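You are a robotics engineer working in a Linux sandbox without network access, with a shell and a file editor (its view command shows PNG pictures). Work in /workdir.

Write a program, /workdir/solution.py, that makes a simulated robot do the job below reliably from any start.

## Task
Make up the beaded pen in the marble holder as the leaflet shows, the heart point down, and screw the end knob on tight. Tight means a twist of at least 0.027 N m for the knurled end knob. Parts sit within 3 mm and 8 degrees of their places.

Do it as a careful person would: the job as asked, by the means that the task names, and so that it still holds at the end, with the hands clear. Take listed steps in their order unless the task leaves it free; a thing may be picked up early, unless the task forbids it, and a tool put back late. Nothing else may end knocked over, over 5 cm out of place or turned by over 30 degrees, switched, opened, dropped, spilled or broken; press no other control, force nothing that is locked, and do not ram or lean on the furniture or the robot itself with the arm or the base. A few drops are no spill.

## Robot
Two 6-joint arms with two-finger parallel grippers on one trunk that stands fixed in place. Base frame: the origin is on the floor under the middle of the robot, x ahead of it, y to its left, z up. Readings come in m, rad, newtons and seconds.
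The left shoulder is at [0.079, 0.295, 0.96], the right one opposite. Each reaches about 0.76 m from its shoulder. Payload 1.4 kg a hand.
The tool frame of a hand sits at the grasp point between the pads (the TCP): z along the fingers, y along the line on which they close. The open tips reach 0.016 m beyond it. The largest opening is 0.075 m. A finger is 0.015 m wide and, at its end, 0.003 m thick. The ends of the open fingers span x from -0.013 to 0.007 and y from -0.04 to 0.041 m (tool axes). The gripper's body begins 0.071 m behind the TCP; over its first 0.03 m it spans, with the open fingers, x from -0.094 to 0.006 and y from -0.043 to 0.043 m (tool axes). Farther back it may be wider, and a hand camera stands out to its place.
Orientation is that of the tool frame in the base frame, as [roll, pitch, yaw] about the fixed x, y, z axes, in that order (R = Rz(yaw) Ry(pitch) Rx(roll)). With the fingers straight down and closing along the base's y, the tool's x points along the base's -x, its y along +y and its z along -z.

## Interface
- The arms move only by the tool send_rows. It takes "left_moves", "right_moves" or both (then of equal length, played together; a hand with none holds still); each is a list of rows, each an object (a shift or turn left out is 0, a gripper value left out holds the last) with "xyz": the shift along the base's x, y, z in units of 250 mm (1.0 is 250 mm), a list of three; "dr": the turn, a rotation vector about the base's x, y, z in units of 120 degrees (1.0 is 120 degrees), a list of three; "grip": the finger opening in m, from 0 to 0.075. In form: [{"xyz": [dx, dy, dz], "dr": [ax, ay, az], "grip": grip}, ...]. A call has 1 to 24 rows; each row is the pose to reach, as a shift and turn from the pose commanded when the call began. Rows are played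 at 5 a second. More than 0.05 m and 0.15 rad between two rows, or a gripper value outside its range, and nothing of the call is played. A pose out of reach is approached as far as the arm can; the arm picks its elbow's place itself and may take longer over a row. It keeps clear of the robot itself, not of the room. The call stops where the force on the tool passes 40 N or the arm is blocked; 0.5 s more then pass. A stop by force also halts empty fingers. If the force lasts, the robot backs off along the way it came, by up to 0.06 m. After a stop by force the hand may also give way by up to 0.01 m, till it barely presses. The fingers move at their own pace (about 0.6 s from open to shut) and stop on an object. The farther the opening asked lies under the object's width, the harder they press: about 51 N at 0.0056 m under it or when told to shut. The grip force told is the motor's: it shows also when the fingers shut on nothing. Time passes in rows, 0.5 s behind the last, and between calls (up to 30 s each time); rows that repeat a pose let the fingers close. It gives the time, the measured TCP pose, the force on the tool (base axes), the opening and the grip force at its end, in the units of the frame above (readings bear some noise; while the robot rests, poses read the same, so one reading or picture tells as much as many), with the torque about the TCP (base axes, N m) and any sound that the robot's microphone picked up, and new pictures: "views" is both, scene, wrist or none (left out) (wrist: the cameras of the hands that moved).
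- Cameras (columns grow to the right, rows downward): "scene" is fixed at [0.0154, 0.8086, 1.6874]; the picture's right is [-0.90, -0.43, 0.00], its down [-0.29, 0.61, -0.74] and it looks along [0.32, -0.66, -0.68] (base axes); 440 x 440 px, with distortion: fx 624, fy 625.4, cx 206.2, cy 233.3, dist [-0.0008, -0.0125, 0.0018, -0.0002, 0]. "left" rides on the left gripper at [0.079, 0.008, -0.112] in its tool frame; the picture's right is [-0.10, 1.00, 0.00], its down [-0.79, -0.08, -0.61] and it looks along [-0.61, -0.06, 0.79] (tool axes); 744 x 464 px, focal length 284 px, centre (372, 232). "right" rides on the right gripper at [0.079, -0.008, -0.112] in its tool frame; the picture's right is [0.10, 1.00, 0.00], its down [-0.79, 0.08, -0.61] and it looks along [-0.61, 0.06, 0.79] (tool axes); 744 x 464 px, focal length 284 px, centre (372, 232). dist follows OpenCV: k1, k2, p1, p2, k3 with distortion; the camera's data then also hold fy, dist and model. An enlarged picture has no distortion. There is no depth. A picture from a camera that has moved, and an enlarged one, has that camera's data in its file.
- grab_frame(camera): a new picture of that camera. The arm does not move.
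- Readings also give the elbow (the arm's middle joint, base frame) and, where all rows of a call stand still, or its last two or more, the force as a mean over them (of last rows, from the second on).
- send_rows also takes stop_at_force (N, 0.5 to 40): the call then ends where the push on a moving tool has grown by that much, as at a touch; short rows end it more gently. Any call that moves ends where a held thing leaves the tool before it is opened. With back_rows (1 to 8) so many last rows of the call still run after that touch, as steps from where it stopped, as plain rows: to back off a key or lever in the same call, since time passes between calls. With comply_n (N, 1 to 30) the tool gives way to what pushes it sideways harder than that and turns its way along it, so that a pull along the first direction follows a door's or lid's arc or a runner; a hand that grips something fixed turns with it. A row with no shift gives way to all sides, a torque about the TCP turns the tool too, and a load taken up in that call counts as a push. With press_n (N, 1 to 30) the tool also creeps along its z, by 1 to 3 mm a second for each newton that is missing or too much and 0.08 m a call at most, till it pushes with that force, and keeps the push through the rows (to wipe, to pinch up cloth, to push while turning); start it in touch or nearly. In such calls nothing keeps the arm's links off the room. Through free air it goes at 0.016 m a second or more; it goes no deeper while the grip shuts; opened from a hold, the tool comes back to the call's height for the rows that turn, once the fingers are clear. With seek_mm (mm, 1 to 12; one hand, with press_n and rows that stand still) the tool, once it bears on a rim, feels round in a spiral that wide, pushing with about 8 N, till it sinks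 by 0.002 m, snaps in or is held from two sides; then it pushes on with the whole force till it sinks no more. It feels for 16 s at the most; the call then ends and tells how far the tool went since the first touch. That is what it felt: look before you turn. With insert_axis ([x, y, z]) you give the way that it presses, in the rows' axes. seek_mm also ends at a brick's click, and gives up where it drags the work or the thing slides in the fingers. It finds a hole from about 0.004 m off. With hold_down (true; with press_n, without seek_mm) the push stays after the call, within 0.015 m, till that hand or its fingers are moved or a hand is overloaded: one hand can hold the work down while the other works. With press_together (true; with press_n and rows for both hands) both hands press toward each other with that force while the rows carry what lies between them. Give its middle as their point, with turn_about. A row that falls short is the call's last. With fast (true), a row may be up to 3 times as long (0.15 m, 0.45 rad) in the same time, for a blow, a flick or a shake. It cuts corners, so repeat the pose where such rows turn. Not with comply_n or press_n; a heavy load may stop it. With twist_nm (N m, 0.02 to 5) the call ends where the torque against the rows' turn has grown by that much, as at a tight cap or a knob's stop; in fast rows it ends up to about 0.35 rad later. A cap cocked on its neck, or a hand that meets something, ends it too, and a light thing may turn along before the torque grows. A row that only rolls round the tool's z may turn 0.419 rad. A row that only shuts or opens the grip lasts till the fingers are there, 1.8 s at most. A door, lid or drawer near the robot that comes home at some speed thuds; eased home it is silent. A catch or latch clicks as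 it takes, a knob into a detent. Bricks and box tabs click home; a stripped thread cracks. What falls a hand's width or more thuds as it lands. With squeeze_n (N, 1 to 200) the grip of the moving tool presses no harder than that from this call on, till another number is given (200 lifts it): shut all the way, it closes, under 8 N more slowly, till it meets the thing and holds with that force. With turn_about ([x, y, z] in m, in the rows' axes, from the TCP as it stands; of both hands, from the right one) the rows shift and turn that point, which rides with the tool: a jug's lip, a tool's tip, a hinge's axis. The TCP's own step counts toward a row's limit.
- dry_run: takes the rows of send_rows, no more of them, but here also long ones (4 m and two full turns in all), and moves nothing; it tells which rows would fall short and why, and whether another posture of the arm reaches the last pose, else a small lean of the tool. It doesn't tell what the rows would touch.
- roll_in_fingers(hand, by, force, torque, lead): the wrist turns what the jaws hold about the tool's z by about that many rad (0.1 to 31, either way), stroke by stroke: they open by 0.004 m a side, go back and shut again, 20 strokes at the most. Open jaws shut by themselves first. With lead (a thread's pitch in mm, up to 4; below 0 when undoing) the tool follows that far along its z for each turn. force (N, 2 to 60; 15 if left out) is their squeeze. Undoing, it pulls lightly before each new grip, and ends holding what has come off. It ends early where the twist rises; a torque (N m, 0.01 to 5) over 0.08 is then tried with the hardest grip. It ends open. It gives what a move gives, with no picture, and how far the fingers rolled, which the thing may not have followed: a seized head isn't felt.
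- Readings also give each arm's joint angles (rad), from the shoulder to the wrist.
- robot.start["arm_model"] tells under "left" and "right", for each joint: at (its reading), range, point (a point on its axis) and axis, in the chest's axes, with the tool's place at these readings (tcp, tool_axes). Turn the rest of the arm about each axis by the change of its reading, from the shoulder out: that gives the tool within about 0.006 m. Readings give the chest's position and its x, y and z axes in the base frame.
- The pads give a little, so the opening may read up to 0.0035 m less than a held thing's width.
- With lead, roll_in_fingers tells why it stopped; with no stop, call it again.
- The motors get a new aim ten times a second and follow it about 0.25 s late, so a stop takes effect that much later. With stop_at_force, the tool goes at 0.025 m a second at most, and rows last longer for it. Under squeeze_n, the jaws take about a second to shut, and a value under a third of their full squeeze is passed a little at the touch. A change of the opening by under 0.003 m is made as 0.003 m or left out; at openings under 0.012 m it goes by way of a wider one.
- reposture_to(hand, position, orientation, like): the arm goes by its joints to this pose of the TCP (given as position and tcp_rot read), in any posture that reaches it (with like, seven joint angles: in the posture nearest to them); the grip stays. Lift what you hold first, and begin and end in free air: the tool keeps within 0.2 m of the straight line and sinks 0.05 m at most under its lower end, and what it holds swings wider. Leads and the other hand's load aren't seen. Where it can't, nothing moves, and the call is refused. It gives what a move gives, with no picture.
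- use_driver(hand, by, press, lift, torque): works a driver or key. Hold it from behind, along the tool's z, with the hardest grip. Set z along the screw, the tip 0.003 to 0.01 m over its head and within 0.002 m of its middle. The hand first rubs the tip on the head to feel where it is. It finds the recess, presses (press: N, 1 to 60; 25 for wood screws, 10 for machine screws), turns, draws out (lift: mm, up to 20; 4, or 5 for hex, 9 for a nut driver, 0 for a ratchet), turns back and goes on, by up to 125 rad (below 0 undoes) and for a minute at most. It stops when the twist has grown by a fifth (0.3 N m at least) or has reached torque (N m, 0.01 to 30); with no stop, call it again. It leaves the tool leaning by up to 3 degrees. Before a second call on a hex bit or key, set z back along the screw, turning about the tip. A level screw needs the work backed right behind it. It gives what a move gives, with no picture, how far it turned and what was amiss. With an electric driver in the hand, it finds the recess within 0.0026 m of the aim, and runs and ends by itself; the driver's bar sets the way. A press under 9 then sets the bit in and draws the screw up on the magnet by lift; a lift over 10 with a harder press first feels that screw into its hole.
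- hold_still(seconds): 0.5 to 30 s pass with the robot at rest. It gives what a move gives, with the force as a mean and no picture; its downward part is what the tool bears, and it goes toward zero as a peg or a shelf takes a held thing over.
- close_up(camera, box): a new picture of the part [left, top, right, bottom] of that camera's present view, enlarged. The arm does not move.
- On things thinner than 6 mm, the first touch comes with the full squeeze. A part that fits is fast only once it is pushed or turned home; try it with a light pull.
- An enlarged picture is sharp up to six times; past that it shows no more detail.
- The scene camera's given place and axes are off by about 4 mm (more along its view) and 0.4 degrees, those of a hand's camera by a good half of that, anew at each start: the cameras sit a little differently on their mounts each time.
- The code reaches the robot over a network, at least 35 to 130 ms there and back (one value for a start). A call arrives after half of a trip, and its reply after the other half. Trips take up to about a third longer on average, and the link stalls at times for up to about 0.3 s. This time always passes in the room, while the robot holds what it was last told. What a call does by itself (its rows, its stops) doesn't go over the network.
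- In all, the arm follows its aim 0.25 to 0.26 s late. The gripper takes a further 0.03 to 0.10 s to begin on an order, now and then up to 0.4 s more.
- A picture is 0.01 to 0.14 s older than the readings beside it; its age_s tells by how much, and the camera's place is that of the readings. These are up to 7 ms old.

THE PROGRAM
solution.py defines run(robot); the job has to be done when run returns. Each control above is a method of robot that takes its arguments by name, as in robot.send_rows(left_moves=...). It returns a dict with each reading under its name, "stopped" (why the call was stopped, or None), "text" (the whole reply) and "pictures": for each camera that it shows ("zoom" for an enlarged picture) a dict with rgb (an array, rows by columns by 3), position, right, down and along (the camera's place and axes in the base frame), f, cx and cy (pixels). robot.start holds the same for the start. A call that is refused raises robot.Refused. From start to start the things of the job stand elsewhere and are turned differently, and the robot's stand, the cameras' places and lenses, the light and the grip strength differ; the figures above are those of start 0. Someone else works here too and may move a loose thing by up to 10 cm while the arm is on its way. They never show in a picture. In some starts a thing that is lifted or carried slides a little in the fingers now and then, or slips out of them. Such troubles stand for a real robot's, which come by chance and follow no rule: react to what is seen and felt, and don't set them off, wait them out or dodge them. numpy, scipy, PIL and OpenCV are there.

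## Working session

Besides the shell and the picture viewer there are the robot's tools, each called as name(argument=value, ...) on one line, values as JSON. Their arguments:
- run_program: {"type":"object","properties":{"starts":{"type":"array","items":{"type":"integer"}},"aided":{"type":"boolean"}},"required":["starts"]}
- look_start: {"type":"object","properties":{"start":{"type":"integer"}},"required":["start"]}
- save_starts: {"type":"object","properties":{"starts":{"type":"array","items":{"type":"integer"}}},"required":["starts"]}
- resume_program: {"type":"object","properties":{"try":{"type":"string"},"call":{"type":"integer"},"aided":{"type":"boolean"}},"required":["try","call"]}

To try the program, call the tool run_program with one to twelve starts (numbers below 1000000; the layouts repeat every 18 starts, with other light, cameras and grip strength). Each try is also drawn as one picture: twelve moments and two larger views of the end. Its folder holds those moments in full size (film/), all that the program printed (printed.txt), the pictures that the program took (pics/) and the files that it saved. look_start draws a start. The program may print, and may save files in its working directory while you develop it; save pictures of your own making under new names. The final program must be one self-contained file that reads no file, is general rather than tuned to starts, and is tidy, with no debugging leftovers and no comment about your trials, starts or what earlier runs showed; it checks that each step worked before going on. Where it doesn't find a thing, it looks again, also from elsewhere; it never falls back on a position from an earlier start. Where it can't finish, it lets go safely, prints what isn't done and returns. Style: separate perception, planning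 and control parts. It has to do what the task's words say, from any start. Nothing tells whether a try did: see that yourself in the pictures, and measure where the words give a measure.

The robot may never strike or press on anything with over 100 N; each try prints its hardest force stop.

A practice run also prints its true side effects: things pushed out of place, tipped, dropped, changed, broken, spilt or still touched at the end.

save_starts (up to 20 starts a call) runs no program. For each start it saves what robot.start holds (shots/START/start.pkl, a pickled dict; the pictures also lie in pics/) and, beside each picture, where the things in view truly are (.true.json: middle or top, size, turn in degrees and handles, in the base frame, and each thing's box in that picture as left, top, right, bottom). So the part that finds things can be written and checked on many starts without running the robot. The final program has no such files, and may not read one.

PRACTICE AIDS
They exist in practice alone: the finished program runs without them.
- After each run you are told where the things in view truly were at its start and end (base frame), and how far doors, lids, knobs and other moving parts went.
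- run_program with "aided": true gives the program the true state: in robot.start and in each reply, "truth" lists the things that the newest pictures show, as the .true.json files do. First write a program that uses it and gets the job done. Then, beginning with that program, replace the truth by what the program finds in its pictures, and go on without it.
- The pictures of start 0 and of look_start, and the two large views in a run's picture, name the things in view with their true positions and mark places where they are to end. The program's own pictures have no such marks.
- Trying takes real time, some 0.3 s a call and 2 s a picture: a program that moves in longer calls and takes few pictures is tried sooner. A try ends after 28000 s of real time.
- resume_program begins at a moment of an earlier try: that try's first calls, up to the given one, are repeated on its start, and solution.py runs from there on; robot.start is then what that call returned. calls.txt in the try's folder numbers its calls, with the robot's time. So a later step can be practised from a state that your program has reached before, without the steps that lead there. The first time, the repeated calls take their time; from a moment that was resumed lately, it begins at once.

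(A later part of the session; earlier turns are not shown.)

run_program(starts=[216,219,221,225,227,231,233,208], aided=true)

```text
start 216: the program ran to its end; ended at 1658 s after 783 calls; force stops 0; side effects: none; picture: runs/052_start216/film.png
truly, at the start (base frame, m): marble pen holder middle [0.407, 0.258, 0.762], turned -4.0 degrees; pen barrel middle [0.511, 0.178, 0.761], turned 104.0 degrees; purple bead middle [0.482, -0.141, 0.757], turned 15.0 degrees; gold spacer middle [0.397, -0.055, 0.744], turned -7.0 degrees; heart bead middle [0.437, 0.041, 0.75], turned -147.0 degrees; gold spacer middle [0.579, 0.079, 0.744], turned -62.0 degrees; green bead middle [0.388, -0.091, 0.747], turned -125.0 degrees; knurled end knob middle [0.427, 0.181, 0.748], turned -3.0 degrees; pen rest middle [0.504, 0.206, 0.75], turned -76.0 degrees; purple washi roll middle [0.454, -0.573, 0.767], turned 0.0 degrees; green washi roll middle [0.454, -0.628, 0.767], turned 0.0 degrees; roll rest middle [0.455, -0.6, 0.745], turned -90.0 degrees; washi dispenser middle [0.487, -0.27, 0.78], turned -90.0 degrees; pink washi roll middle [0.544, -0.573, 0.767], turned 0.0 degrees; roll rest middle [0.545, -0.6, 0.745], turned -90.0 degrees; bead board middle [0.479, -0.09, 0.748], turned -89.0 degrees
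truly, at the end (base frame, m): marble pen holder middle [0.407, 0.258, 0.762], turned -4.0 degrees; pen barrel middle [0.407, 0.258, 0.827], turned -10.0 degrees; purple bead middle [0.407, 0.258, 0.843], turned 24.0 degrees; gold spacer middle [0.407, 0.258, 0.854], turned 51.0 degrees; heart bead middle [0.407, 0.258, 0.868], turned -172.0 degrees; gold spacer middle [0.407, 0.258, 0.882], turned -45.0 degrees; green bead middle [0.407, 0.258, 0.893], turned -65.0 degrees; knurled end knob middle [0.407, 0.258, 0.91], turned 81.0 degrees; purple washi roll middle [0.454, -0.573, 0.767], turned 0.0 degrees; washi dispenser middle [0.487, -0.27, 0.78], turned -90.0 degrees; roll rest middle [0.455, -0.6, 0.745], turned -90.0 degrees; green washi roll middle [0.454, -0.628, 0.767], turned 0.0 degrees; pen rest middle [0.504, 0.206, 0.75], turned -76.0 degrees; pink washi roll middle [0.544, -0.573, 0.767], turned 0.0 degrees
Setback: the right camera has no view of the work: the holder's socket does not show
Setback: INJECTED heart bead
Setback: INJECTED end knob
Setback: INJECTED end knob
The pen is made up and its knob is tight.

start 219: the program ran to its end; ended at 1914 s after 894 calls; force stops 0; side effects: none; picture: runs/052_start219/film.png
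truly, at the start (base frame, m): marble pen holder middle [0.486, 0.095, 0.762], turned 9.0 degrees; pen barrel middle [0.421, 0.284, 0.761], turned 95.0 degrees; purple bead middle [0.57, -0.102, 0.747], turned 118.0 degrees; gold spacer middle [0.469, 0.174, 0.744], turned -113.0 degrees; heart bead middle [0.574, 0.023, 0.75], turned 65.0 degrees; gold spacer middle [0.398, 0.009, 0.744], turned 2.0 degrees; green bead middle [0.365, 0.039, 0.747], turned -165.0 degrees; knurled end knob middle [0.497, 0.216, 0.748], turned 128.0 degrees; pen rest middle [0.419, 0.313, 0.75], turned -85.0 degrees; bead board middle [0.485, -0.06, 0.748], turned -90.0 degrees; washi dispenser middle [0.487, -0.22, 0.78], turned -90.0 degrees; leaflet middle [0.704, 0.09, 0.883], turned -90.0 degrees
truly, at the end (base frame, m): marble pen holder middle [0.486, 0.094, 0.762], turned 7.0 degrees; pen barrel middle [0.486, 0.094, 0.827], turned -58.0 degrees; purple bead middle [0.487, 0.094, 0.843], turned 168.0 degrees; gold spacer middle [0.487, 0.094, 0.854], turned -124.0 degrees; heart bead middle [0.487, 0.094, 0.868], turned 31.0 degrees; gold spacer middle [0.486, 0.094, 0.882], turned -2.0 degrees; green bead middle [0.487, 0.094, 0.893], turned -113.0 degrees; knurled end knob middle [0.486, 0.094, 0.91], turned 90.0 degrees; pen rest middle [0.419, 0.313, 0.75], turned -85.0 degrees; purple washi roll middle [0.454, -0.523, 0.767], turned 0.0 degrees; green washi roll middle [0.454, -0.578, 0.767], turned 0.0 degrees; roll rest middle [0.455, -0.55, 0.745], turned -90.0 degrees; washi dispenser middle [0.487, -0.22, 0.78], turned -90.0 degrees; pink washi roll middle [0.544, -0.523, 0.767], turned 0.0 degrees; roll rest middle [0.545, -0.55, 0.745], turned -90.0 degrees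; wooden spindle middle [0.499, -0.669, 0.76], turned 0.0 degrees
Setback: the right camera has no view of the work: the holder's socket does not show
Setback: the right arm did not get through: out of reach
Setback: INJECTED gold spacer
Setback: INJECTED green bead
Setback: INJECTED green bead
The pen is made up and its knob is tight.

start 221: the program ran to its end; ended at 1861 s after 906 calls; force stops 0; side effects: none; picture: runs/052_start221/film.png
truly, at the start (base frame, m): marble pen holder middle [0.56, 0.133, 0.762], turned -148.0 degrees; pen barrel middle [0.542, 0.291, 0.761], turned 109.0 degrees; purple bead middle [0.454, 0.002, 0.747], turned -22.0 degrees; gold spacer middle [0.438, 0.06, 0.744], turned 157.0 degrees; heart bead middle [0.61, 0.271, 0.75], turned 80.0 degrees; gold spacer middle [0.458, 0.245, 0.744], turned 17.0 degrees; green bead middle [0.636, 0.032, 0.747], turned -23.0 degrees; knurled end knob middle [0.459, 0.135, 0.748], turned 33.0 degrees; washi dispenser middle [0.538, -0.17, 0.78], turned -90.0 degrees; bead board middle [0.535, -0.01, 0.748], turned -90.0 degrees; pen rest middle [0.532, 0.319, 0.75], turned -71.0 degrees
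truly, at the end (base frame, m): marble pen holder middle [0.56, 0.132, 0.762], turned -149.0 degrees; pen barrel middle [0.559, 0.133, 0.827], turned -33.0 degrees; purple bead middle [0.558, 0.133, 0.843], turned -20.0 degrees; gold spacer middle [0.558, 0.134, 0.854], turned 159.0 degrees; heart bead middle [0.558, 0.134, 0.868], turned 58.0 degrees; gold spacer middle [0.558, 0.134, 0.882], turned -9.0 degrees; green bead middle [0.558, 0.134, 0.893], turned -41.0 degrees; knurled end knob middle [0.558, 0.134, 0.91], turned 29.0 degrees; purple washi roll middle [0.504, -0.472, 0.767], turned 0.0 degrees; green washi roll middle [0.504, -0.527, 0.767], turned 0.0 degrees; roll rest middle [0.505, -0.5, 0.745], turned -90.0 degrees; pen rest middle [0.532, 0.319, 0.75], turned -71.0 degrees; pink washi roll middle [0.594, -0.473, 0.767], turned 0.0 degrees
Setback: the right camera has no view of the work: the holder's socket does not show
Setback: the right arm did not get through: out of reach
Setback: INJECTED heart bead
Setback: INJECTED heart bead
Setback: INJECTED end knob
The pen is made up and its knob is tight.

start 225: the program ran to its end; ended at 2131 s after 995 calls; force stops 0; side effects: none; picture: runs/052_start225/film.png
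truly, at the start (base frame, m): marble pen holder middle [0.509, 0.066, 0.762], turned 141.0 degrees; pen barrel middle [0.339, 0.14, 0.761], turned 133.0 degrees; purple bead middle [0.573, 0.068, 0.747], turned -142.0 degrees; gold spacer middle [0.378, 0.031, 0.744], turned -130.0 degrees; heart bead middle [0.492, -0.085, 0.75], turned 64.0 degrees; gold spacer middle [0.389, 0.19, 0.744], turned -96.0 degrees; green bead middle [0.446, -0.004, 0.747], turned 1.0 degrees; knurled end knob middle [0.657, -0.009, 0.748], turned 171.0 degrees; pen rest middle [0.32, 0.161, 0.75], turned -47.0 degrees; leaflet middle [0.625, 0.23, 0.883], turned -45.0 degrees; bead board middle [0.598, -0.053, 0.748], turned -45.0 degrees
truly, at the end (base frame, m): marble pen holder middle [0.508, 0.066, 0.762], turned 140.0 degrees; pen barrel middle [0.508, 0.066, 0.827], turned -167.0 degrees; purple bead middle [0.508, 0.066, 0.843], turned 61.0 degrees; gold spacer middle [0.508, 0.066, 0.882], turned -141.0 degrees; heart bead middle [0.508, 0.066, 0.868], turned 20.0 degrees; gold spacer middle [0.507, 0.066, 0.854], turned -139.0 degrees; green bead middle [0.508, 0.066, 0.893], turned 12.0 degrees; knurled end knob middle [0.508, 0.066, 0.91], turned -166.0 degrees; pen rest middle [0.32, 0.161, 0.75], turned -47.0 degrees; leaflet middle [0.625, 0.23, 0.883], turned -45.0 degrees
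Setback: the pen is not where it stood
Setback: the pen barrel is not where it lay
Setback: INJECTED purple bead
Setback: INJECTED purple bead
Setback: INJECTED gold spacer
The pen is made up and its knob is tight.

start 227: the program ran to its end; ended at 2025 s after 924 calls; force stops 0; side effects: none; picture: runs/052_start227/film.png
truly, at the start (base frame, m): marble pen holder middle [0.543, -0.018, 0.762], turned 121.0 degrees; pen barrel middle [0.509, 0.14, 0.761], turned 61.0 degrees; purple bead middle [0.46, -0.103, 0.757], turned -21.0 degrees; gold spacer middle [0.439, 0.144, 0.744], turned 14.0 degrees; heart bead middle [0.413, 0.035, 0.75], turned -108.0 degrees; gold spacer middle [0.51, -0.185, 0.754], turned -74.0 degrees; green bead middle [0.402, 0.122, 0.747], turned -85.0 degrees; knurled end knob middle [0.401, -0.142, 0.748], turned -70.0 degrees; bead board middle [0.485, -0.16, 0.748], turned -90.0 degrees; pen rest middle [0.523, 0.166, 0.75], turned -119.0 degrees; washi dispenser middle [0.487, -0.32, 0.78], turned -90.0 degrees; leaflet middle [0.702, 0.001, 0.883], turned -91.0 degrees
truly, at the end (base frame, m): marble pen holder middle [0.543, -0.019, 0.762], turned 119.0 degrees; pen barrel middle [0.542, -0.019, 0.827], turned -5.0 degrees; purple bead middle [0.542, -0.019, 0.843], turned -15.0 degrees; gold spacer middle [0.542, -0.019, 0.882], turned -22.0 degrees; heart bead middle [0.542, -0.019, 0.868], turned -135.0 degrees; gold spacer middle [0.542, -0.019, 0.854], turned -142.0 degrees; green bead middle [0.542, -0.019, 0.893], turned -104.0 degrees; knurled end knob middle [0.542, -0.019, 0.91], turned -46.0 degrees; washi dispenser middle [0.487, -0.32, 0.78], turned -90.0 degrees; purple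 washi roll middle [0.454, -0.623, 0.767], turned 0.0 degrees; roll rest middle [0.455, -0.65, 0.745], turned -90.0 degrees; bead board middle [0.485, -0.16, 0.748], turned -90.0 degrees; green washi roll middle [0.454, -0.678, 0.767], turned 0.0 degrees
Setback: the right camera has no view of the work: the holder's socket does not show
Setback: INJECTED purple bead
Setback: INJECTED purple bead
Setback: the heart bead is not to be seen
Setback: INJECTED end knob
The pen is made up and its knob is tight.

start 231: the program ran to its end; ended at 2004 s after 950 calls; force stops 0; side effects: none; picture: runs/052_start231/film.png
truly, at the start (base frame, m): marble pen holder middle [0.567, 0.21, 0.762], turned -169.0 degrees; pen barrel middle [0.444, 0.171, 0.761], turned 84.0 degrees; purple bead middle [0.512, 0.04, 0.747], turned 115.0 degrees; gold spacer middle [0.542, 0.094, 0.744], turned -59.0 degrees; heart bead middle [0.505, 0.089, 0.75], turned -43.0 degrees; gold spacer middle [0.414, 0.02, 0.744], turned -153.0 degrees; green bead middle [0.389, -0.239, 0.747], turned 32.0 degrees; knurled end knob middle [0.372, -0.136, 0.748], turned 126.0 degrees; pen rest middle [0.447, 0.2, 0.75], turned -96.0 degrees; bead board middle [0.485, -0.11, 0.748], turned -90.0 degrees; washi dispenser middle [0.487, -0.27, 0.78], turned -90.0 degrees; leaflet middle [0.704, 0.04, 0.883], turned -90.0 degrees
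truly, at the end (base frame, m): marble pen holder middle [0.567, 0.21, 0.762], turned -170.0 degrees; pen barrel middle [0.567, 0.21, 0.827], turned 124.0 degrees; purple bead middle [0.568, 0.21, 0.843], turned 139.0 degrees; gold spacer middle [0.567, 0.21, 0.854], turned -82.0 degrees; heart bead middle [0.567, 0.21, 0.868], turned -22.0 degrees; gold spacer middle [0.567, 0.21, 0.882], turned -132.0 degrees; green bead middle [0.567, 0.21, 0.893], turned 98.0 degrees; knurled end knob middle [0.568, 0.21, 0.91], turned 123.0 degrees; purple washi roll middle [0.454, -0.573, 0.767], turned 0.0 degrees; washi dispenser middle [0.487, -0.27, 0.78], turned -90.0 degrees; pen rest middle [0.446, 0.199, 0.75], turned -95.0 degrees; roll rest middle [0.455, -0.6, 0.745], turned -90.0 degrees; green washi roll middle [0.454, -0.628, 0.767], turned 0.0 degrees; pink washi roll middle [0.544, -0.573, 0.767], turned 0.0 degrees; roll rest middle [0.545, -0.6, 0.745], turned -90.0 degrees
Setback: the pen is not where it stood
Setback: the pen barrel is not where it lay
Setback: INJECTED green bead
Setback: INJECTED end knob
Setback: INJECTED end knob
The pen is made up and its knob is tight.

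start 233: the program ran to its end; ended at 1122 s after 444 calls; force stops 0; side effects: none; picture: runs/052_start233/film.png
truly, at the start (base frame, m): marble pen holder middle [0.303, 0.189, 0.762], turned -5.0 degrees; pen barrel middle [0.394, 0.198, 0.761], turned 79.0 degrees; purple bead middle [0.471, 0.081, 0.747], turned -162.0 degrees; gold spacer middle [0.383, -0.009, 0.744], turned 177.0 degrees; heart bead middle [0.296, 0.1, 0.75], turned 163.0 degrees; gold spacer middle [0.474, 0.043, 0.744], turned 79.0 degrees; green bead middle [0.369, 0.036, 0.747], turned -107.0 degrees; knurled end knob middle [0.312, -0.04, 0.748], turned -97.0 degrees; pen rest middle [0.4, 0.226, 0.75], turned -101.0 degrees; bead board middle [0.385, -0.11, 0.748], turned -90.0 degrees; washi dispenser middle [0.387, -0.27, 0.78], turned -90.0 degrees; leaflet middle [0.604, 0.04, 0.883], turned -90.0 degrees
truly, at the end (base frame, m): marble pen holder middle [0.328, 0.237, 0.762], turned -3.0 degrees; pen barrel middle [0.384, 0.162, 0.767], turned -124.0 degrees; purple bead middle [0.471, 0.081, 0.747], turned -162.0 degrees; gold spacer middle [0.383, -0.009, 0.744], turned 177.0 degrees; heart bead middle [0.296, 0.1, 0.75], turned 163.0 degrees; gold spacer middle [0.474, 0.043, 0.744], turned 79.0 degrees; green bead middle [0.369, 0.036, 0.747], turned -107.0 degrees; knurled end knob middle [0.312, -0.04, 0.748], turned -97.0 degrees; washi dispenser middle [0.387, -0.27, 0.78], turned -90.0 degrees; purple washi roll middle [0.354, -0.573, 0.767], turned 0.0 degrees; roll rest middle [0.355, -0.6, 0.745], turned -90.0 degrees; green washi roll middle [0.354, -0.628, 0.767], turned 0.0 degrees; pen rest middle [0.4, 0.226, 0.75], turned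 -101.0 degrees; pink washi roll middle [0.444, -0.573, 0.767], turned 0.0 degrees; leaflet middle [0.603, -0.4, 0.883], turned -90.0 degrees; roll rest middle [0.445, -0.6, 0.745], turned -90.0 degrees
Setback: the holder's socket does not show
Setback: the pen is not where it stood
Setback: the pen barrel is not to be seen
Setback: the pen barrel is not to be seen
Setback: the pen barrel is not to be seen
Setback: the pen barrel is not to be seen
Setback: the pen barrel is not to be seen
Setback: the pen barrel is not to be seen
Not done: the pen barrel is not in place; the purple bead is not in place; the gold spacer is not in place; the heart bead is not in place; the gold spacer is not in place; the green bead is not in place; the end knob is not in place; the knob is not tight

start 208: the program ran to its end; ended at 2411 s after 1158 calls; force stops 0; side effects: none; picture: runs/052_start208/film.png
truly, at the start (base frame, m): marble pen holder middle [0.32, 0.159, 0.762], turned -162.0 degrees; pen barrel middle [0.43, 0.23, 0.761], turned 113.0 degrees; purple bead middle [0.551, -0.088, 0.747], turned -9.0 degrees; gold spacer middle [0.338, -0.189, 0.744], turned 173.0 degrees; heart bead middle [0.529, -0.02, 0.75], turned -63.0 degrees; gold spacer middle [0.518, 0.125, 0.744], turned 61.0 degrees; green bead middle [0.429, 0.098, 0.747], turned 115.0 degrees; knurled end knob middle [0.517, -0.214, 0.748], turned 79.0 degrees; purple washi roll middle [0.404, -0.572, 0.767], turned 0.0 degrees; pen rest middle [0.419, 0.257, 0.75], turned -67.0 degrees; green washi roll middle [0.404, -0.627, 0.767], turned 0.0 degrees; roll rest middle [0.405, -0.6, 0.745], turned -90.0 degrees; washi dispenser middle [0.438, -0.27, 0.78], turned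 -90.0 degrees; roll rest middle [0.495, -0.6, 0.745], turned -90.0 degrees; bead board middle [0.435, -0.11, 0.748], turned -90.0 degrees; leaflet middle [0.654, -0.4, 0.883], turned -90.0 degrees
truly, at the end (base frame, m): marble pen holder middle [0.32, 0.158, 0.762], turned -163.0 degrees; pen barrel middle [0.32, 0.158, 0.827], turned -110.0 degrees; purple bead middle [0.32, 0.158, 0.843], turned -46.0 degrees; gold spacer middle [0.321, 0.158, 0.854], turned -136.0 degrees; heart bead middle [0.321, 0.158, 0.868], turned -24.0 degrees; gold spacer middle [0.321, 0.158, 0.882], turned 43.0 degrees; green bead middle [0.321, 0.158, 0.893], turned 112.0 degrees; knurled end knob middle [0.32, 0.158, 0.91], turned -117.0 degrees; purple washi roll middle [0.404, -0.572, 0.767], turned 0.0 degrees; washi dispenser middle [0.438, -0.27, 0.78], turned -90.0 degrees; pen rest middle [0.419, 0.257, 0.75], turned -67.0 degrees; roll rest middle [0.405, -0.6, 0.745], turned -90.0 degrees; green washi roll middle [0.404, -0.627, 0.767], turned 0.0 degrees; pink washi roll middle [0.494, -0.573, 0.767], turned 0.0 degrees; roll rest middle [0.495, -0.6, 0.745], turned -90.0 degrees; bead board middle [0.435, -0.11, 0.748], turned -90.0 degrees
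Setback: the holder is not where it stood
Setback: the right arm did not get through: out of reach
Setback: the purple bead cannot be lined up
Setback: the purple bead cannot be lined up
Setback: the purple bead has slipped out of the fingers
Setback: INJECTED gold spacer
Setback: INJECTED end knob
Setback: INJECTED end knob
The pen is made up and its knob is tight.
```

```bash
cd /workdir && ls && wc -l src/*.py && cat src/35_locate.py
```

```text
a.png
b.png
build.sh
c.png
cache
d.png
dev
pics
runs
scenes0.png
scenes1.png
shots
solution.py
src
src_032
src_046
src_049
src_051
src_old
start0
tab.py
    24 src/00_head.py
   154 src/10_geometry.py
   131 src/15_shapes.py
   164 src/17_obstacles.py
   201 src/20_calib.py
   207 src/30_fit.py
   312 src/32_survey.py
   195 src/35_locate.py
   220 src/40_plan.py
   288 src/45_grasp.py
   224 src/50_control.py
   127 src/55_crew.py
    96 src/57_screw.py
   387 src/60_job.py
  2730 total
# =============================================================================
# Perception: exact poses from enlarged pictures
# =============================================================================

FOUND = 0.45        # share of its outline that has to show for a part to count as seen


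def shade(view, point, metres):
    """The picture's brightness on a log scale, smoothed over that much at the point's distance."""
    grey = np.log(view.rgb.mean(2, dtype=np.float32) + 10)
    return cv2.GaussianBlur(grey, None, max(metres * view.f / view.depth(point), 0.5))


def find_bore(views, centre):
    """The direction of a round bead's bore, from the dark mouths that show and those that fail to."""
    k = np.arange(2500) + 0.5
    axes = level(k * 2.399963) * np.sqrt(1 - (k / len(k)) ** 2)[:, None] + (k / len(k))[:, None] * UP
    first = unit(np.cross(axes, [0.6, 0.8, 0.0]))
    angles = np.arange(10)[:, None] * np.pi / 5
    around = np.cos(angles) * first[:, None] + np.sin(angles) * np.cross(axes, first)[:, None]
    scores = np.zeros(len(axes))
    for view in views:
        toward, image = unit(view.place - centre), shade(view, centre, 0.0003)
        facing = axes @ toward
        ends = (axes * np.sign(facing)[:, None])[:, None]
        mouth = view.sample(image, view.project(centre + 0.006 * ends + 0.0011 * around)).mean(1)
        rim = view.sample(image, view.project(centre + 0.007 * ends + 0.0033 * around))
        contrast = np.clip(np.percentile(rim, 25, axis=1) - mouth, 0, 1.2)
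        scores += np.clip((np.abs(facing) - 0.2) / 0.35, 0, 1) * (contrast - 0.15)
    weights = np.maximum(scores - scores.max() + 0.1, 0) * (np.abs(axes @ axes[scores.argmax()]) > 0.97)
    return upward(np.linalg.eigh((axes.T * weights) @ axes)[1][:, -1])


def lying_along(axis):
    """A part's frame with its bore along the axis and its y level."""
    return spin(heading(axis)) @ rot([0, angle_between(axis, UP), 0])


def resting_guesses(sighting):
    """Each part that has the sighted colour, in each way in which it may lie."""
    if sighting.kind is BARREL:
        turned = [spin(end + nudge) @ sighting.R for end in (0, np.pi) for nudge in np.linspace(-0.1, 0.1, 5)]
        return [(Part(BARREL, sighting.p - PINK_MIDDLE * R[:, 2], R), 0.05) for R in turned]
    return [(Part(kind, sighting.p, spin(np.radians(yaw)) @ rot(turn)), 0.2 if period else 0.001)
            for kind in (PURPLE, GREEN, HEART, SPACER, KNOB) if kind.colour == sighting.kind.colour
            for turn, period in kind.rests for yaw in range(0, period or 1, 30)]


def misfit(fit, kind):
    """What speaks against a fit: its colour goes on beyond it, or a barrel's rod shows at the wrong end."""
    if kind is not BARREL:
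        return max(spill(view, kind.pieces, fit.p, fit.R) for view in fit.views)
    rod, shares = np.linspace(0.025, ROD_TOP, 20), []
    for view in fit.views:
        gold = ndimage.maximum_filter(likeness(view, "gold"), 1 + int(0.005 * view.f / max(view.depth(fit.p), 0.05)))
        pixels = view.project(fit.p + np.multiply.outer([2 * PINK_MIDDLE - rod, rod], fit.R[:, 2]))
        shares.append(np.mean(view.sample(gold, pixels) * view.inside(pixels), 1))
    wrong_end, right_end = np.max(shares, 0)
    return max(wrong_end - right_end, 0.0)


def identify(views, sighting):
    """The part that enlarged pictures from different sides show at a sighted place, or None."""
    best, best_score = None, FOUND
    for guess, yaw_spread in resting_guesses(sighting):
        prior = spread_about(np.eye(3), 0.006, [0.015, 0.015, yaw_spread])
        fit = fit_outline(guess.kind.pieces, views, guess.p, guess.R, prior, reach=0.010, slack=0.0005)
        score = fit.support - misfit(fit, guess.kind) + 0.03 * (guess.axis[2] > 0.99)
        if score > best_score and min(fit.supports) > 0.6 * FOUND:
            best, best_score = (guess, fit), score
    if best is None:
        return None
    guess, fit = best
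    R = spin(heading((fit.R @ guess.R.T)[:, 0])) @ guess.R
    if guess.kind.is_ball:
        axis = find_bore(fit.views, fit.p)
        R = np.eye(3) if axis[2] > np.cos(np.radians(25)) else lying_along(axis)
    return Part(guess.kind, fit.p, R, True)


def relocate(views, part):
    """A resting part's pose as the last picture shows it, with the earlier ones for depth; None if it is gone."""
    turning = not part.kind.is_ball and (part.axis[2] < 0.99 or part.kind is HEART)
    slack = [0.0007 if view.model is views[-1].model else 0.002 for view in views[:-1]] + [0.0001]
    for first, rise in ((0, 0.004), (-1, 0.0005)):      # if the pictures disagree, the last one alone has to do
        prior = spread_about(np.eye(3), [0.004, 0.004, rise], [0.002, 0.002, 0.05 if turning else 0.002])
        fit = fit_outline(part.kind.pieces, views[first:], part.p, part.R, prior, slack=slack[first:])
        if fit.supports[-1] - spill(fit.views[-1], part.kind.pieces, fit.p, fit.R) > 0.9 * FOUND:
            return replace(part, p=fit.p, R=fit.R)
    return None


def socket_in(view, guess):
    """The ray to the socket's mouth and the heading of one of its flats, or None if it does not show."""
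    def shifts_within(wide, high, step):
        aside, upward = combinations_of(*(np.arange(-reach, reach + 1e-6, step) for reach in (wide, high)))
        offsets = np.outer(aside, across) + np.outer(upward, np.cross(toward, across))
        return (view.project(guess + offsets) - view.project(guess))[:, None]

    def values(points, shifts):
        return view.sample(image, view.project(guess + points.reshape(-1, 3)) + shifts)

    toward = unit(view.place - guess)
    across = unit(np.cross(UP, toward))
    image, shifts = shade(view, guess, 0.0002), shifts_within(0.012, 0.003 + 0.011 * toward[2], 0.0005)
    disc, ring = turned_solid([(1.5, -1.5), (3.5, -1.5)], 12), turned_solid([(9, 0), (11, 0)], 12)
    darkness = np.percentile(values(ring, shifts), 35, axis=1) - values(disc, shifts).mean(1)
    if darkness.max() < 0.42:
        return None
    shifts, image = shifts[darkness.argmax()] + shifts_within(0.003, 0.002, 0.0002), np.exp(image / 2)
    yaws, scores = np.radians(np.arange(0, 60, 2)), []
    for yaw in yaws:
        out, along = (level(yaw + start + np.arange(6) * np.pi / 3)[:, None] for start in (0, np.pi / 2))
        edges = np.array([apothem * (out + np.linspace(-0.45, 0.45, 6)[:, None] * along) + z * UP
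                          for apothem, z in ((0.00525, -0.00155), (0.0068, 0.0))])
        steps = values(edges + 0.0003 * out, shifts) - values(edges - 0.0003 * out, shifts)
        scores.append(np.sqrt(np.abs(steps.reshape(len(shifts), 12, -1).mean(2))).sum(1))
    k, j = np.unravel_index(np.argmax(scores), (len(yaws), len(shifts)))
    return view.ray(view.project(guess) + shifts[j, 0]), yaws[k]


def locate_socket(views, guess, fewest):
    """The socket's mouth and the heading of one of its flats. It has to show in so many of the pictures."""
    seen = [(view.place, *found) for view in views if (found := socket_in(view, guess))]
    if len(seen) < fewest:
        raise Setback("the holder's socket does not show")
    places, rays, yaws = map(np.array, zip(*seen))
    return nearest_point(places, rays, guess), np.angle(np.exp(6j * yaws).sum()) / 6


def fit_fingers(view, hand):
    """The fit that displaces a picture so that this hand's fingers show where they are."""
    p, R, opening = hand
    return fit_outline(finger_ends(opening), [view], p, R, spread_about(R, 1e-5, 1e-3), 0.010, 0.008, p)


def mend_mount(model, views):
    """Correct a camera's place on its hand, across its line of sight, by where its own fingers show."""
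    shifts = [(fit_fingers(view, view.hands[0]).views[0].place - view.place) @ view.axes for view in views]
    model.mount_place = model.mount_place + model.mount_axes[:, :2] @ np.median(shifts, 0)[:2]


def locate_load(views, load, in_both):
    """The held part, from the holding hand's picture and then the watching one's, and the pictures made to agree.

    The part may have slid along the pads, and turned about the line on which they close. Unless it has to show
    in both pictures, a finger may hide it from the watching camera.
    """
    (own, watching), kind, slack = views, load.kind, 0.003
    part, pieces = load.part(own.tcp, own.tool), kind.pieces
    fingers = fit_fingers(watching, own.hands[0])
    if fingers.support > FOUND:
        watching, slack = fingers.views[0], 0.0007
    if kind.soft:
        squash = np.eye(3) - max(0.0, 1 - own.opening / load.width) * np.outer(load.turn[1], load.turn[1])
        pieces = tuple((colour, points @ squash) for colour, points in pieces)

    def fit_turned(angle, slid):
        turn, pad = rot(angle * own.tool[:, 1]), own.tcp + PAD_DEPTHS[0] * own.tool[:, 2]
        prior = spread_about(own.tool, [slid, 0.0005, slid], 0.002 if kind.is_ball else [0.015, 20 * slid, 0.015])
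        return fit_outline(pieces, [own, watching], pad + turn @ (part.p - pad), turn @ part.R, prior,
                           0.003 + 1.5 * slid, [0.0003, slack])

    fit = fit_turned(0.0, 0.002)
    if min(fit.supports) < 0.75:
        angles = np.radians([0] if kind.is_ball else np.arange(-3, 4) * (4 if kind is BARREL else 10))
        fits = [(fit, 0.0)] + [(fit_turned(angle, 0.004), 0.4 if angle else 0.15) for angle in angles]
        fit = max(fits, key=lambda tried: sum(tried[0].supports) - tried[1])[0]
    if min(fit.supports) < 0.7 * FOUND and (in_both or fit.supports[0] < 0.6):
        raise Setback(f"the {kind.name} does not show between the fingers")
    return replace(part, p=fit.p, R=fit.R), fit.views


def locate_pen(views, pen, count, before=None, slack=0.00005):
    """The standing pen with so many beads on, and the pictures made to agree. before is a part over the rod's end."""
    def fit_from(guess):
        pieces = pen_pieces(count) + (((None, (before.points - guess.p) @ guess.R),) if before else ())
        prior = spread_about(np.eye(3), 0.004, [0.025, 0.025, 0.002])
        return fit_outline(pieces, views, guess.p, guess.R, prior, 0.008, slack, before and before.p)

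    upright = Part(BARREL, pen.at(MOUTH_LEVEL) - MOUTH_LEVEL * UP, turn_onto(pen.axis, UP) @ pen.R)
    fit = max(map(fit_from, (pen, upright)), key=lambda fit: fit.support)
    if min(fit.supports) < 0.6 * FOUND:
        raise Setback("the pen is not where it stood")
    return replace(pen, p=fit.p, R=fit.R), fit.views


def height_on_pen(views, pen, kind, expected):
    """How high in the barrel's frame a part of this kind sits on the rod, if it is near that height; else None."""
    prior = spread_about(pen.R, [0.0007, 0.0007, 0.004], [0.02, 0.02, 0.2 if kind is HEART else 0.002])
    fits = [fit_outline(kind.pieces, views, pen.at(expected), pen.R @ spin(np.radians(yaw)), prior, 0.005, 0.0003)
            for yaw in range(0, kind.rests[0][1] or 1, 30)]
    fit = max(fits, key=lambda fit: fit.support)
    offset = (fit.p - pen.p) @ pen.R
    return offset[2] if fit.support > FOUND and norm(offset[:2]) < 0.002 else None
```

```bash
cd /workdir && cat src/60_job.py
```

```text
# =============================================================================
# The job
# =============================================================================

ORDER = (BARREL,) + BEADS + (KNOB,)
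MOST_SETBACKS = 14
PINCH = 0.003       # by which the fingers close on a round bead, which is soft
TOUCH = 0.004       # by which the fingertips are aimed below the table, to be sure to get down round a low part


class Job:
    """The leaflet's steps. After a setback the table is mapped anew and the work goes on from what is seen."""

    def __init__(self, robot):
        self.crew = Crew(robot)
        self.screwing = Screwing(self.crew)
        self.placed = 0             # so many parts of ORDER are seen to be in place
        self.unconfirmed = False    # the next one has been brought there, and may have been left in place too
        self.tight = False
        self.attempts = 0           # to deliver the part in hand
        self.views = {}             # the pictures by which each loose part was identified

    @property
    def scene(self):
        return self.crew.scene

    @property
    def beads_on(self):
        return int(np.clip(self.placed - 1, 0, len(BEADS)))

    @property
    def mishaps(self):
        """What a step may raise; the last two come of pictures to which nothing can be fitted."""
        return Setback, self.crew.arms[0].robot.Refused, ValueError, cv2.error

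    def run(self):
        for _ in range(MOST_SETBACKS):
            try:
                self.stand_back(keep=BARREL)
                self.take_stock()
                while self.placed < len(ORDER):
                    self.place(ORDER[self.placed])
                self.tighten()
                self.crew.withdraw()
                print("The pen is made up and its knob is tight.")
                return
            except self.mishaps as setback:
                self.note(setback)
        self.give_up()

    def note(self, setback):
        print("Setback:", setback)
        for arm in self.crew.arms:
            arm.planner.shunned.append(arm.joints)

    def stand_back(self, keep=None):
        """Take the hands out of the work. A part is first set down, so as not to be carried about over the floor."""
        for arm in self.crew.arms:
            if arm.load and arm.load.kind is not keep:
                with contextlib.suppress(*self.mishaps):
                    self.crew.rise(arm)
                    self.put_down(arm)
        self.crew.withdraw()

    def give_up(self):
        with contextlib.suppress(*self.mishaps):
            self.stand_back()
        missing = [f"the {kind.name} is not in place" for kind in ORDER[self.placed:]]
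        missing += ["the knob is not tight"] * (not self.tight)
        print("Not done:", "; ".join(missing) or "the hands are not clear")

    # ---- Knowing where things are

    def take_stock(self):
        """Map the table, and find the socket or the pen exactly."""
        self.unconfirmed &= not any(arm.load for arm in self.crew.arms)
        self.crew.survey(with_pen=self.placed > 0 or self.unconfirmed)
        scene = self.scene
        if scene.pen:
            views = self.crew.inspect([scene.pen.at(-0.03), scene.pen.at(ROD_TOP + KNOB.height)], 0.015, scene.pen)
            self.read_pen(views, slack=0.0005)
            return
        scene.holder, scene.socket_yaw = locate_socket(self.crew.inspect(scene.holder, 0.02), scene.holder, fewest=2)
        self.placed, self.unconfirmed = 0, False
        scene.soundings.append(scene.holder - HOLDER_HEIGHT * UP)
        self.clear_holder()

    def read_pen(self, views, slack):
        """Locate the pen, and count the part that was last let go if it shows in its place."""
        scene, kind = self.scene, ORDER[min(self.placed, len(ORDER) - 1)]
        scene.pen, views = locate_pen(views, scene.pen, self.beads_on, slack=slack)
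        scene.holder = scene.pen.at(MOUTH_LEVEL)
        if self.unconfirmed:
            seat = seat_of(kind, self.beads_on)
            height = seat if kind is BARREL else height_on_pen(views, scene.pen, kind, seat)
            self.unconfirmed = False
            if height is None or abs(height - seat) > 0.004:
                return False
            self.placed += 1
        return True

    def examine(self, sighting):
        """Look closely at a sighting, and put what is found there in its place."""
        scene = self.scene
        points = [sighting.at(-0.1), sighting.at(0.1)] if sighting.kind is BARREL else sighting.p
        views = self.crew.inspect(points, 0.022)
        part = identify(views, sighting)
        scene.parts.remove(sighting)
        if part is None or any(other.identified and norm(other.p - part.p) < 0.008 for other in scene.parts):
            return
        scene.parts = [other for other in scene.parts if other.identified
                       or part.block.aside(other.p) > 0.004 and not other.kind is part.kind is BARREL] + [part]
        self.views[part] = views
        if part.kind is not BARREL and not scene.support(part):
            scene.soundings.append(np.r_[part.p[:2], part.foot])

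    def find(self, kind):
        while True:
            for part in self.scene.parts:
                if part.identified and part.kind is kind:
                    return part
            sightings = [part for part in self.scene.parts if not part.identified and part.kind.colour == kind.colour]
            if not sightings:
                raise Setback(f"the {kind.name} is not to be seen")
            self.examine(sightings[0])

    # ---- Taking parts up and setting them down

    def clear_holder(self):
        """Move those parts away from the holder that could hardly be taken once the pen stands in it."""
        def near_holder():
            return [part for part in self.scene.parts
                    if part.kind is not BARREL and norm((part.p - self.scene.holder)[:2]) < 0.11]

        if any(arm.load for arm in self.crew.arms):
            return
        while sightings := [part for part in near_holder() if not part.identified]:
            self.examine(sightings[0])
        for part in near_holder():
            way = plan_clearing(self.crew.planners, self.scene, part)
            if way:
                self.put_down(self.pick(way[0], part), way[1])

    def fetch(self, kind):
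        """Get a part into one hand in such a way that it can go to its place. Returns that arm."""
        for arm in self.crew.arms:
            if arm.load and arm.load.kind is kind and self.attempts < 3:
                return arm
            if arm.load:
                self.put_down(arm)
        for detours in range(4):
            part = self.find(kind)
            grasp, spot = FetchPlan(self.crew.planners, self.scene, self.beads_on).best(part, may_detour=not detours)
            arm = self.pick(grasp, part)
            if spot is None:
                return arm
            self.put_down(arm, spot)
        raise Setback(f"the {kind.name} cannot be held in a useful way")

    def pick(self, grasp, part):
        arm, kind = self.crew.arms[self.crew.planners.index(grasp.planner)], part.kind
        self.crew.park(arm.partner)
        arm.open(grasp.opening)
        p, R = grasp.tool_pose(part)
        self.crew.travel(arm, p + STANDOFF * UP, R)
        arm.settle(p + 0.022 * UP, R, tolerance=0.002)
        view = arm.zoom(part.points, 0.012)
        found = relocate(self.views[part] + [view], part)
        if found is None and sight_gap(part.p, view.place - part.p, self.scene.obstacles(without=self.scene.parts)) < 0:
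            found = part
        if found is None or norm(found.p - part.p) > 0.010:
            raise Setback(f"the {kind.name} is not where it lay")
        p, R = grasp.tool_pose(found)
        arm.settle(p + 0.012 * UP, R, tolerance=0.001)
        on_table = kind is not BARREL and (p + fingertips(grasp.opening) @ R.T)[:, 2].min() < found.foot + 0.002
        arm.move(p - TOUCH * on_table * UP, R, step=0.004, free=False)
        if not on_table:
            arm.settle(p, R, tolerance=0.0012, tries=2)
        if kind.is_ball:
            arm.pinch(grasp.load.width - PINCH)
        else:
            arm.shut(kind.squeeze)
        self.scene.parts.remove(part)
        arm.load, self.attempts = grasp.load_at(found, arm.pose[0], arm.opening), 0
        arm.shift(STANDOFF * UP, step=0.01, free=False)
        return arm

    def put_down(self, arm, pose=None):
        """Set the load down on the table at this tool pose; else at any free spot, or back where it was taken."""
        self.crew.park(arm.partner)
        if pose is None and arm.load.kind is not BARREL:
            ways = plan_put_downs(arm.planner, self.scene, arm.load, arm.partner.planner.parked_obstacle)
            pose = ways[0][1] if ways else None
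        p, R = pose or (arm.load.picked_at, arm.load.picked_with)
        self.crew.travel(arm, p + STANDOFF * UP, R)
        arm.settle(p + 0.01 * UP, R, tolerance=0.001)
        if pose:
            p = p + (self.scene.table_at(p) - 0.001 - arm.load.part(p, R).foot) * UP
        arm.move(p, R, step=0.003, free=False)
        part = arm.load.part(*arm.pose)
        self.scene.parts.append(part.as_sighting())
        self.unconfirmed = False
        arm.open(arm.load.width + 0.010)
        arm.shift(STANDOFF * UP, step=0.01, free=False)

    # ---- Putting parts on

    def place(self, kind):
        """Fetch a part and deliver it. If that fails with the part still in hand, it gets another try at once."""
        worker = self.fetch(kind)
        try:
            self.deliver(worker)
        except Setback as setback:
            if not worker.load:
                raise
            self.note(setback)
            self.crew.rise(worker)
            if kind is BARREL:
                self.crew.seek_holder(worker.partner)
            self.deliver(worker)

    def deliver(self, worker):
        """Bring the worker's load to its place, let go, and see that it is there."""
        kind, self.attempts = worker.load.kind, self.attempts + 1
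        self.crew.park(worker.partner)
        cost, turn = plan_delivery(worker.planner, self.scene, worker.load, self.beads_on,
                                   worker.partner.planner.parked_obstacle)
        if np.isinf(cost):
            raise Setback(f"the {kind.name} cannot be brought to its place as it is held")
        target, travel = target_of(self.scene, kind, self.beads_on)
        self.crew.travel(worker, *self.pose_over(worker, turn, FIRST_HOVER))
        self.unconfirmed = True
        self.post_watcher(worker, target, self.pose_over(worker, spin(-FIRST_TURN * (kind is KNOB)) @ turn, -travel))
        if kind is BARREL:
            self.insert_barrel(worker, turn)
        elif kind is KNOB:
            self.start_knob(worker, turn)
        else:
            self.thread_bead(worker, turn)
        self.let_go(worker)
        self.scene.pen = self.scene.pen or standing_pen(self.scene.holder)
        if not self.read_pen(self.watch(worker), slack=[0.0001, 0.002]):
            self.unconfirmed = True
            raise Setback(f"the {kind.name} does not show on the pen")
        self.crew.rise(worker)

    def let_go(self, worker):
        worker.open(worker.load.width + 0.02)
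        worker.shift(0.025 * UP, step=0.008, free=False)

    def post_watcher(self, worker, target, lowest):
        """Find a place from which the idle hand's camera makes out both the load and its target."""
        reason = "it cannot get near"
        for _ in self.crew.watch_posts(worker, target, lowest):
            try:
                self.measure(worker, in_both=True)
                return
            except Setback as setback:
                reason = setback
        raise Setback(f"the {worker.partner.side} camera has no view of the work: {reason}")

    def pose_over(self, worker, turn, gap):
        return pose_over(self.scene, worker.load, self.beads_on, turn, gap)

    def watch(self, worker):
        """Pictures of the work by the working hand and by the watching one."""
        pen = self.scene.pen
        points = [pen.at(-0.005), pen.at(ROD_TOP + 0.005)] if pen else [self.scene.holder]
        if worker.load:
            points.append(worker.load.part(*worker.pose).at(COLLAR_TOP))
        return [arm.zoom(points, 0.012) for arm in (worker, worker.partner)]

    def measure(self, worker, in_both=False):
        """Locate the load and its target. Returns where the load's lower end is from the target, across and along."""
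        scene, load, (p, R) = self.scene, worker.load, worker.pose
        whole = close = self.watch(worker)
        if load.kind is not BARREL:
            close = [arm.zoom(load.part(p, R).points, 0.014) for arm in (worker, worker.partner)]
        part, close = locate_load(close, load, in_both)
        load.offset, load.turn = (part.p - p) @ R, R.T @ part.R
        views = [view.displaced(fitted.place - view.place) for view, fitted in zip(whole, close)]
        if load.kind is BARREL:
            if part.foot > scene.holder[2] + 0.007:
                mouth = locate_socket(views, scene.holder, fewest=1)[0]
                if norm(mouth - scene.holder) > 0.010:
                    raise Setback("the holder is not where it stood")
                scene.holder = mouth
            offset = part.at(-ROD_TOP) - scene.holder
        else:
            scene.pen = locate_pen(views, scene.pen, self.beads_on, part)[0]
            offset = (part.at(-load.kind.height / 2) - scene.pen.at(ROD_TOP)) @ scene.pen.R
        return norm(offset[:2]), offset[2]

    def insert_barrel(self, worker, turn):
        for _ in range(5):
            worker.settle(*self.pose_over(worker, turn, HOVER), tolerance=0.0012, tries=2)
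            if self.measure(worker)[0] < 0.002:
                break
        else:
            raise Setback("the barrel cannot be lined up")
        for twist in np.radians([0, 8, -8, 16, -16, 24, -24]):
            worker.move(*self.pose_over(worker, spin(twist) @ turn, -INSERTION), step=0.004,
                        pivot=worker.load.offset, free=False)
            across, along = self.measure(worker)
            if along < 0.005 - INSERTION:
                return
            if across > 0.005 or along > -0.005:
                break
        raise Setback("the barrel does not go into the socket")

    def line_up(self, worker, turn):
        """Hover the load so that the shoulder alone will bring it onto the rod. Returns how far over the rod it is."""
        load, standing, joints = worker.load, self.scene.pen, None
        for attempt in range(10):
            if joints is None:
                joints, reached = worker.model.joints_for(*self.pose_over(worker, turn, 0.0), worker.joints)
                if not reached or joints[ELBOW] < LEAST_BEND:
                    break
                worker.swing_to(worker.raised(joints, 1.7 * HOVER))
                joints = worker.raised(joints, HOVER)
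            worker.swing_to(joints)
            along = self.measure(worker)[1]
            part, pen = load.part(*worker.pose), self.scene.pen
            if along < 0.003 and pen.p[2] > standing.p[2] + 0.005:
                worker.dip(pen.p[2] - standing.p[2])
                self.let_go(worker)
                raise Setback(f"the {load.kind.name} sticks on the rod")
            miss, joints = worker.landing(part.at(-load.kind.height / 2), pen.at(ROD_TOP))
            askew = angle_between(part.axis, pen.axis) > np.radians(3.5) or norm(joints - worker.joints) > 0.025
            if askew or not 0.4 * HOVER < along < 1.7 * HOVER:
                joints = None
            elif miss < 0.0008 + 0.00008 * attempt:
                return along
        raise Setback(f"the {load.kind.name} cannot be lined up")

    def thread_bead(self, worker, turn):
        load = worker.load
        for _ in range(4):
            worker.dip(self.line_up(worker, turn) + 0.008)
            across, along = self.measure(worker)
            if across < 0.002 and along > -0.004:
                worker.dip(0.006)
                across, along = self.measure(worker)
            if across < 0.0045 and along < -0.004:
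                travel = target_of(self.scene, load.kind, self.beads_on)[1] - load.overhang
                worker.move(*self.pose_over(worker, turn, -travel), step=0.005, free=False)
                return
            worker.dip(along - HOVER)
        raise Setback(f"the {load.kind.name} does not go onto the rod")

    def start_knob(self, worker, turn):
        """Set the knob on the rod and give it a first turn."""
        self.screwing.turned = 0.0
        for _ in range(4):
            along, standing = self.line_up(worker, turn), self.scene.pen
            try:
                worker.dip(along + 0.004)
                if self.thread_holds(worker, standing):
                    self.scene.pen = standing
                    worker.move(*self.pose_over(worker, spin(-FIRST_TURN) @ turn, -0.001), step=0.002,
                                pivot=worker.load.offset, free=False)
                    return
            except Setback:
                if worker.load:         # taking the knob away might draw the pen out of the holder
                    self.let_go(worker)
                raise
        raise Setback("the knob does not go onto the rod")

    def thread_holds(self, worker, standing):
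        """Pull lightly at the knob, till it comes away or lifts the pen a little."""
        for lift in (0.010, 0.005, 0.005):
            worker.dip(-lift)
            if self.measure(worker)[1] > 0.003:
                return False
            if self.scene.pen.p[2] > standing.p[2] + 0.003:
                break
        return True

    def tighten(self):
        if not self.tight:
            self.placed, self.unconfirmed = len(ORDER) - 1, True        # after a setback the knob is looked for again
            self.screwing.run()
            self.placed, self.unconfirmed, self.tight = len(ORDER), False, True


def run(robot):
    Job(robot).run()
```

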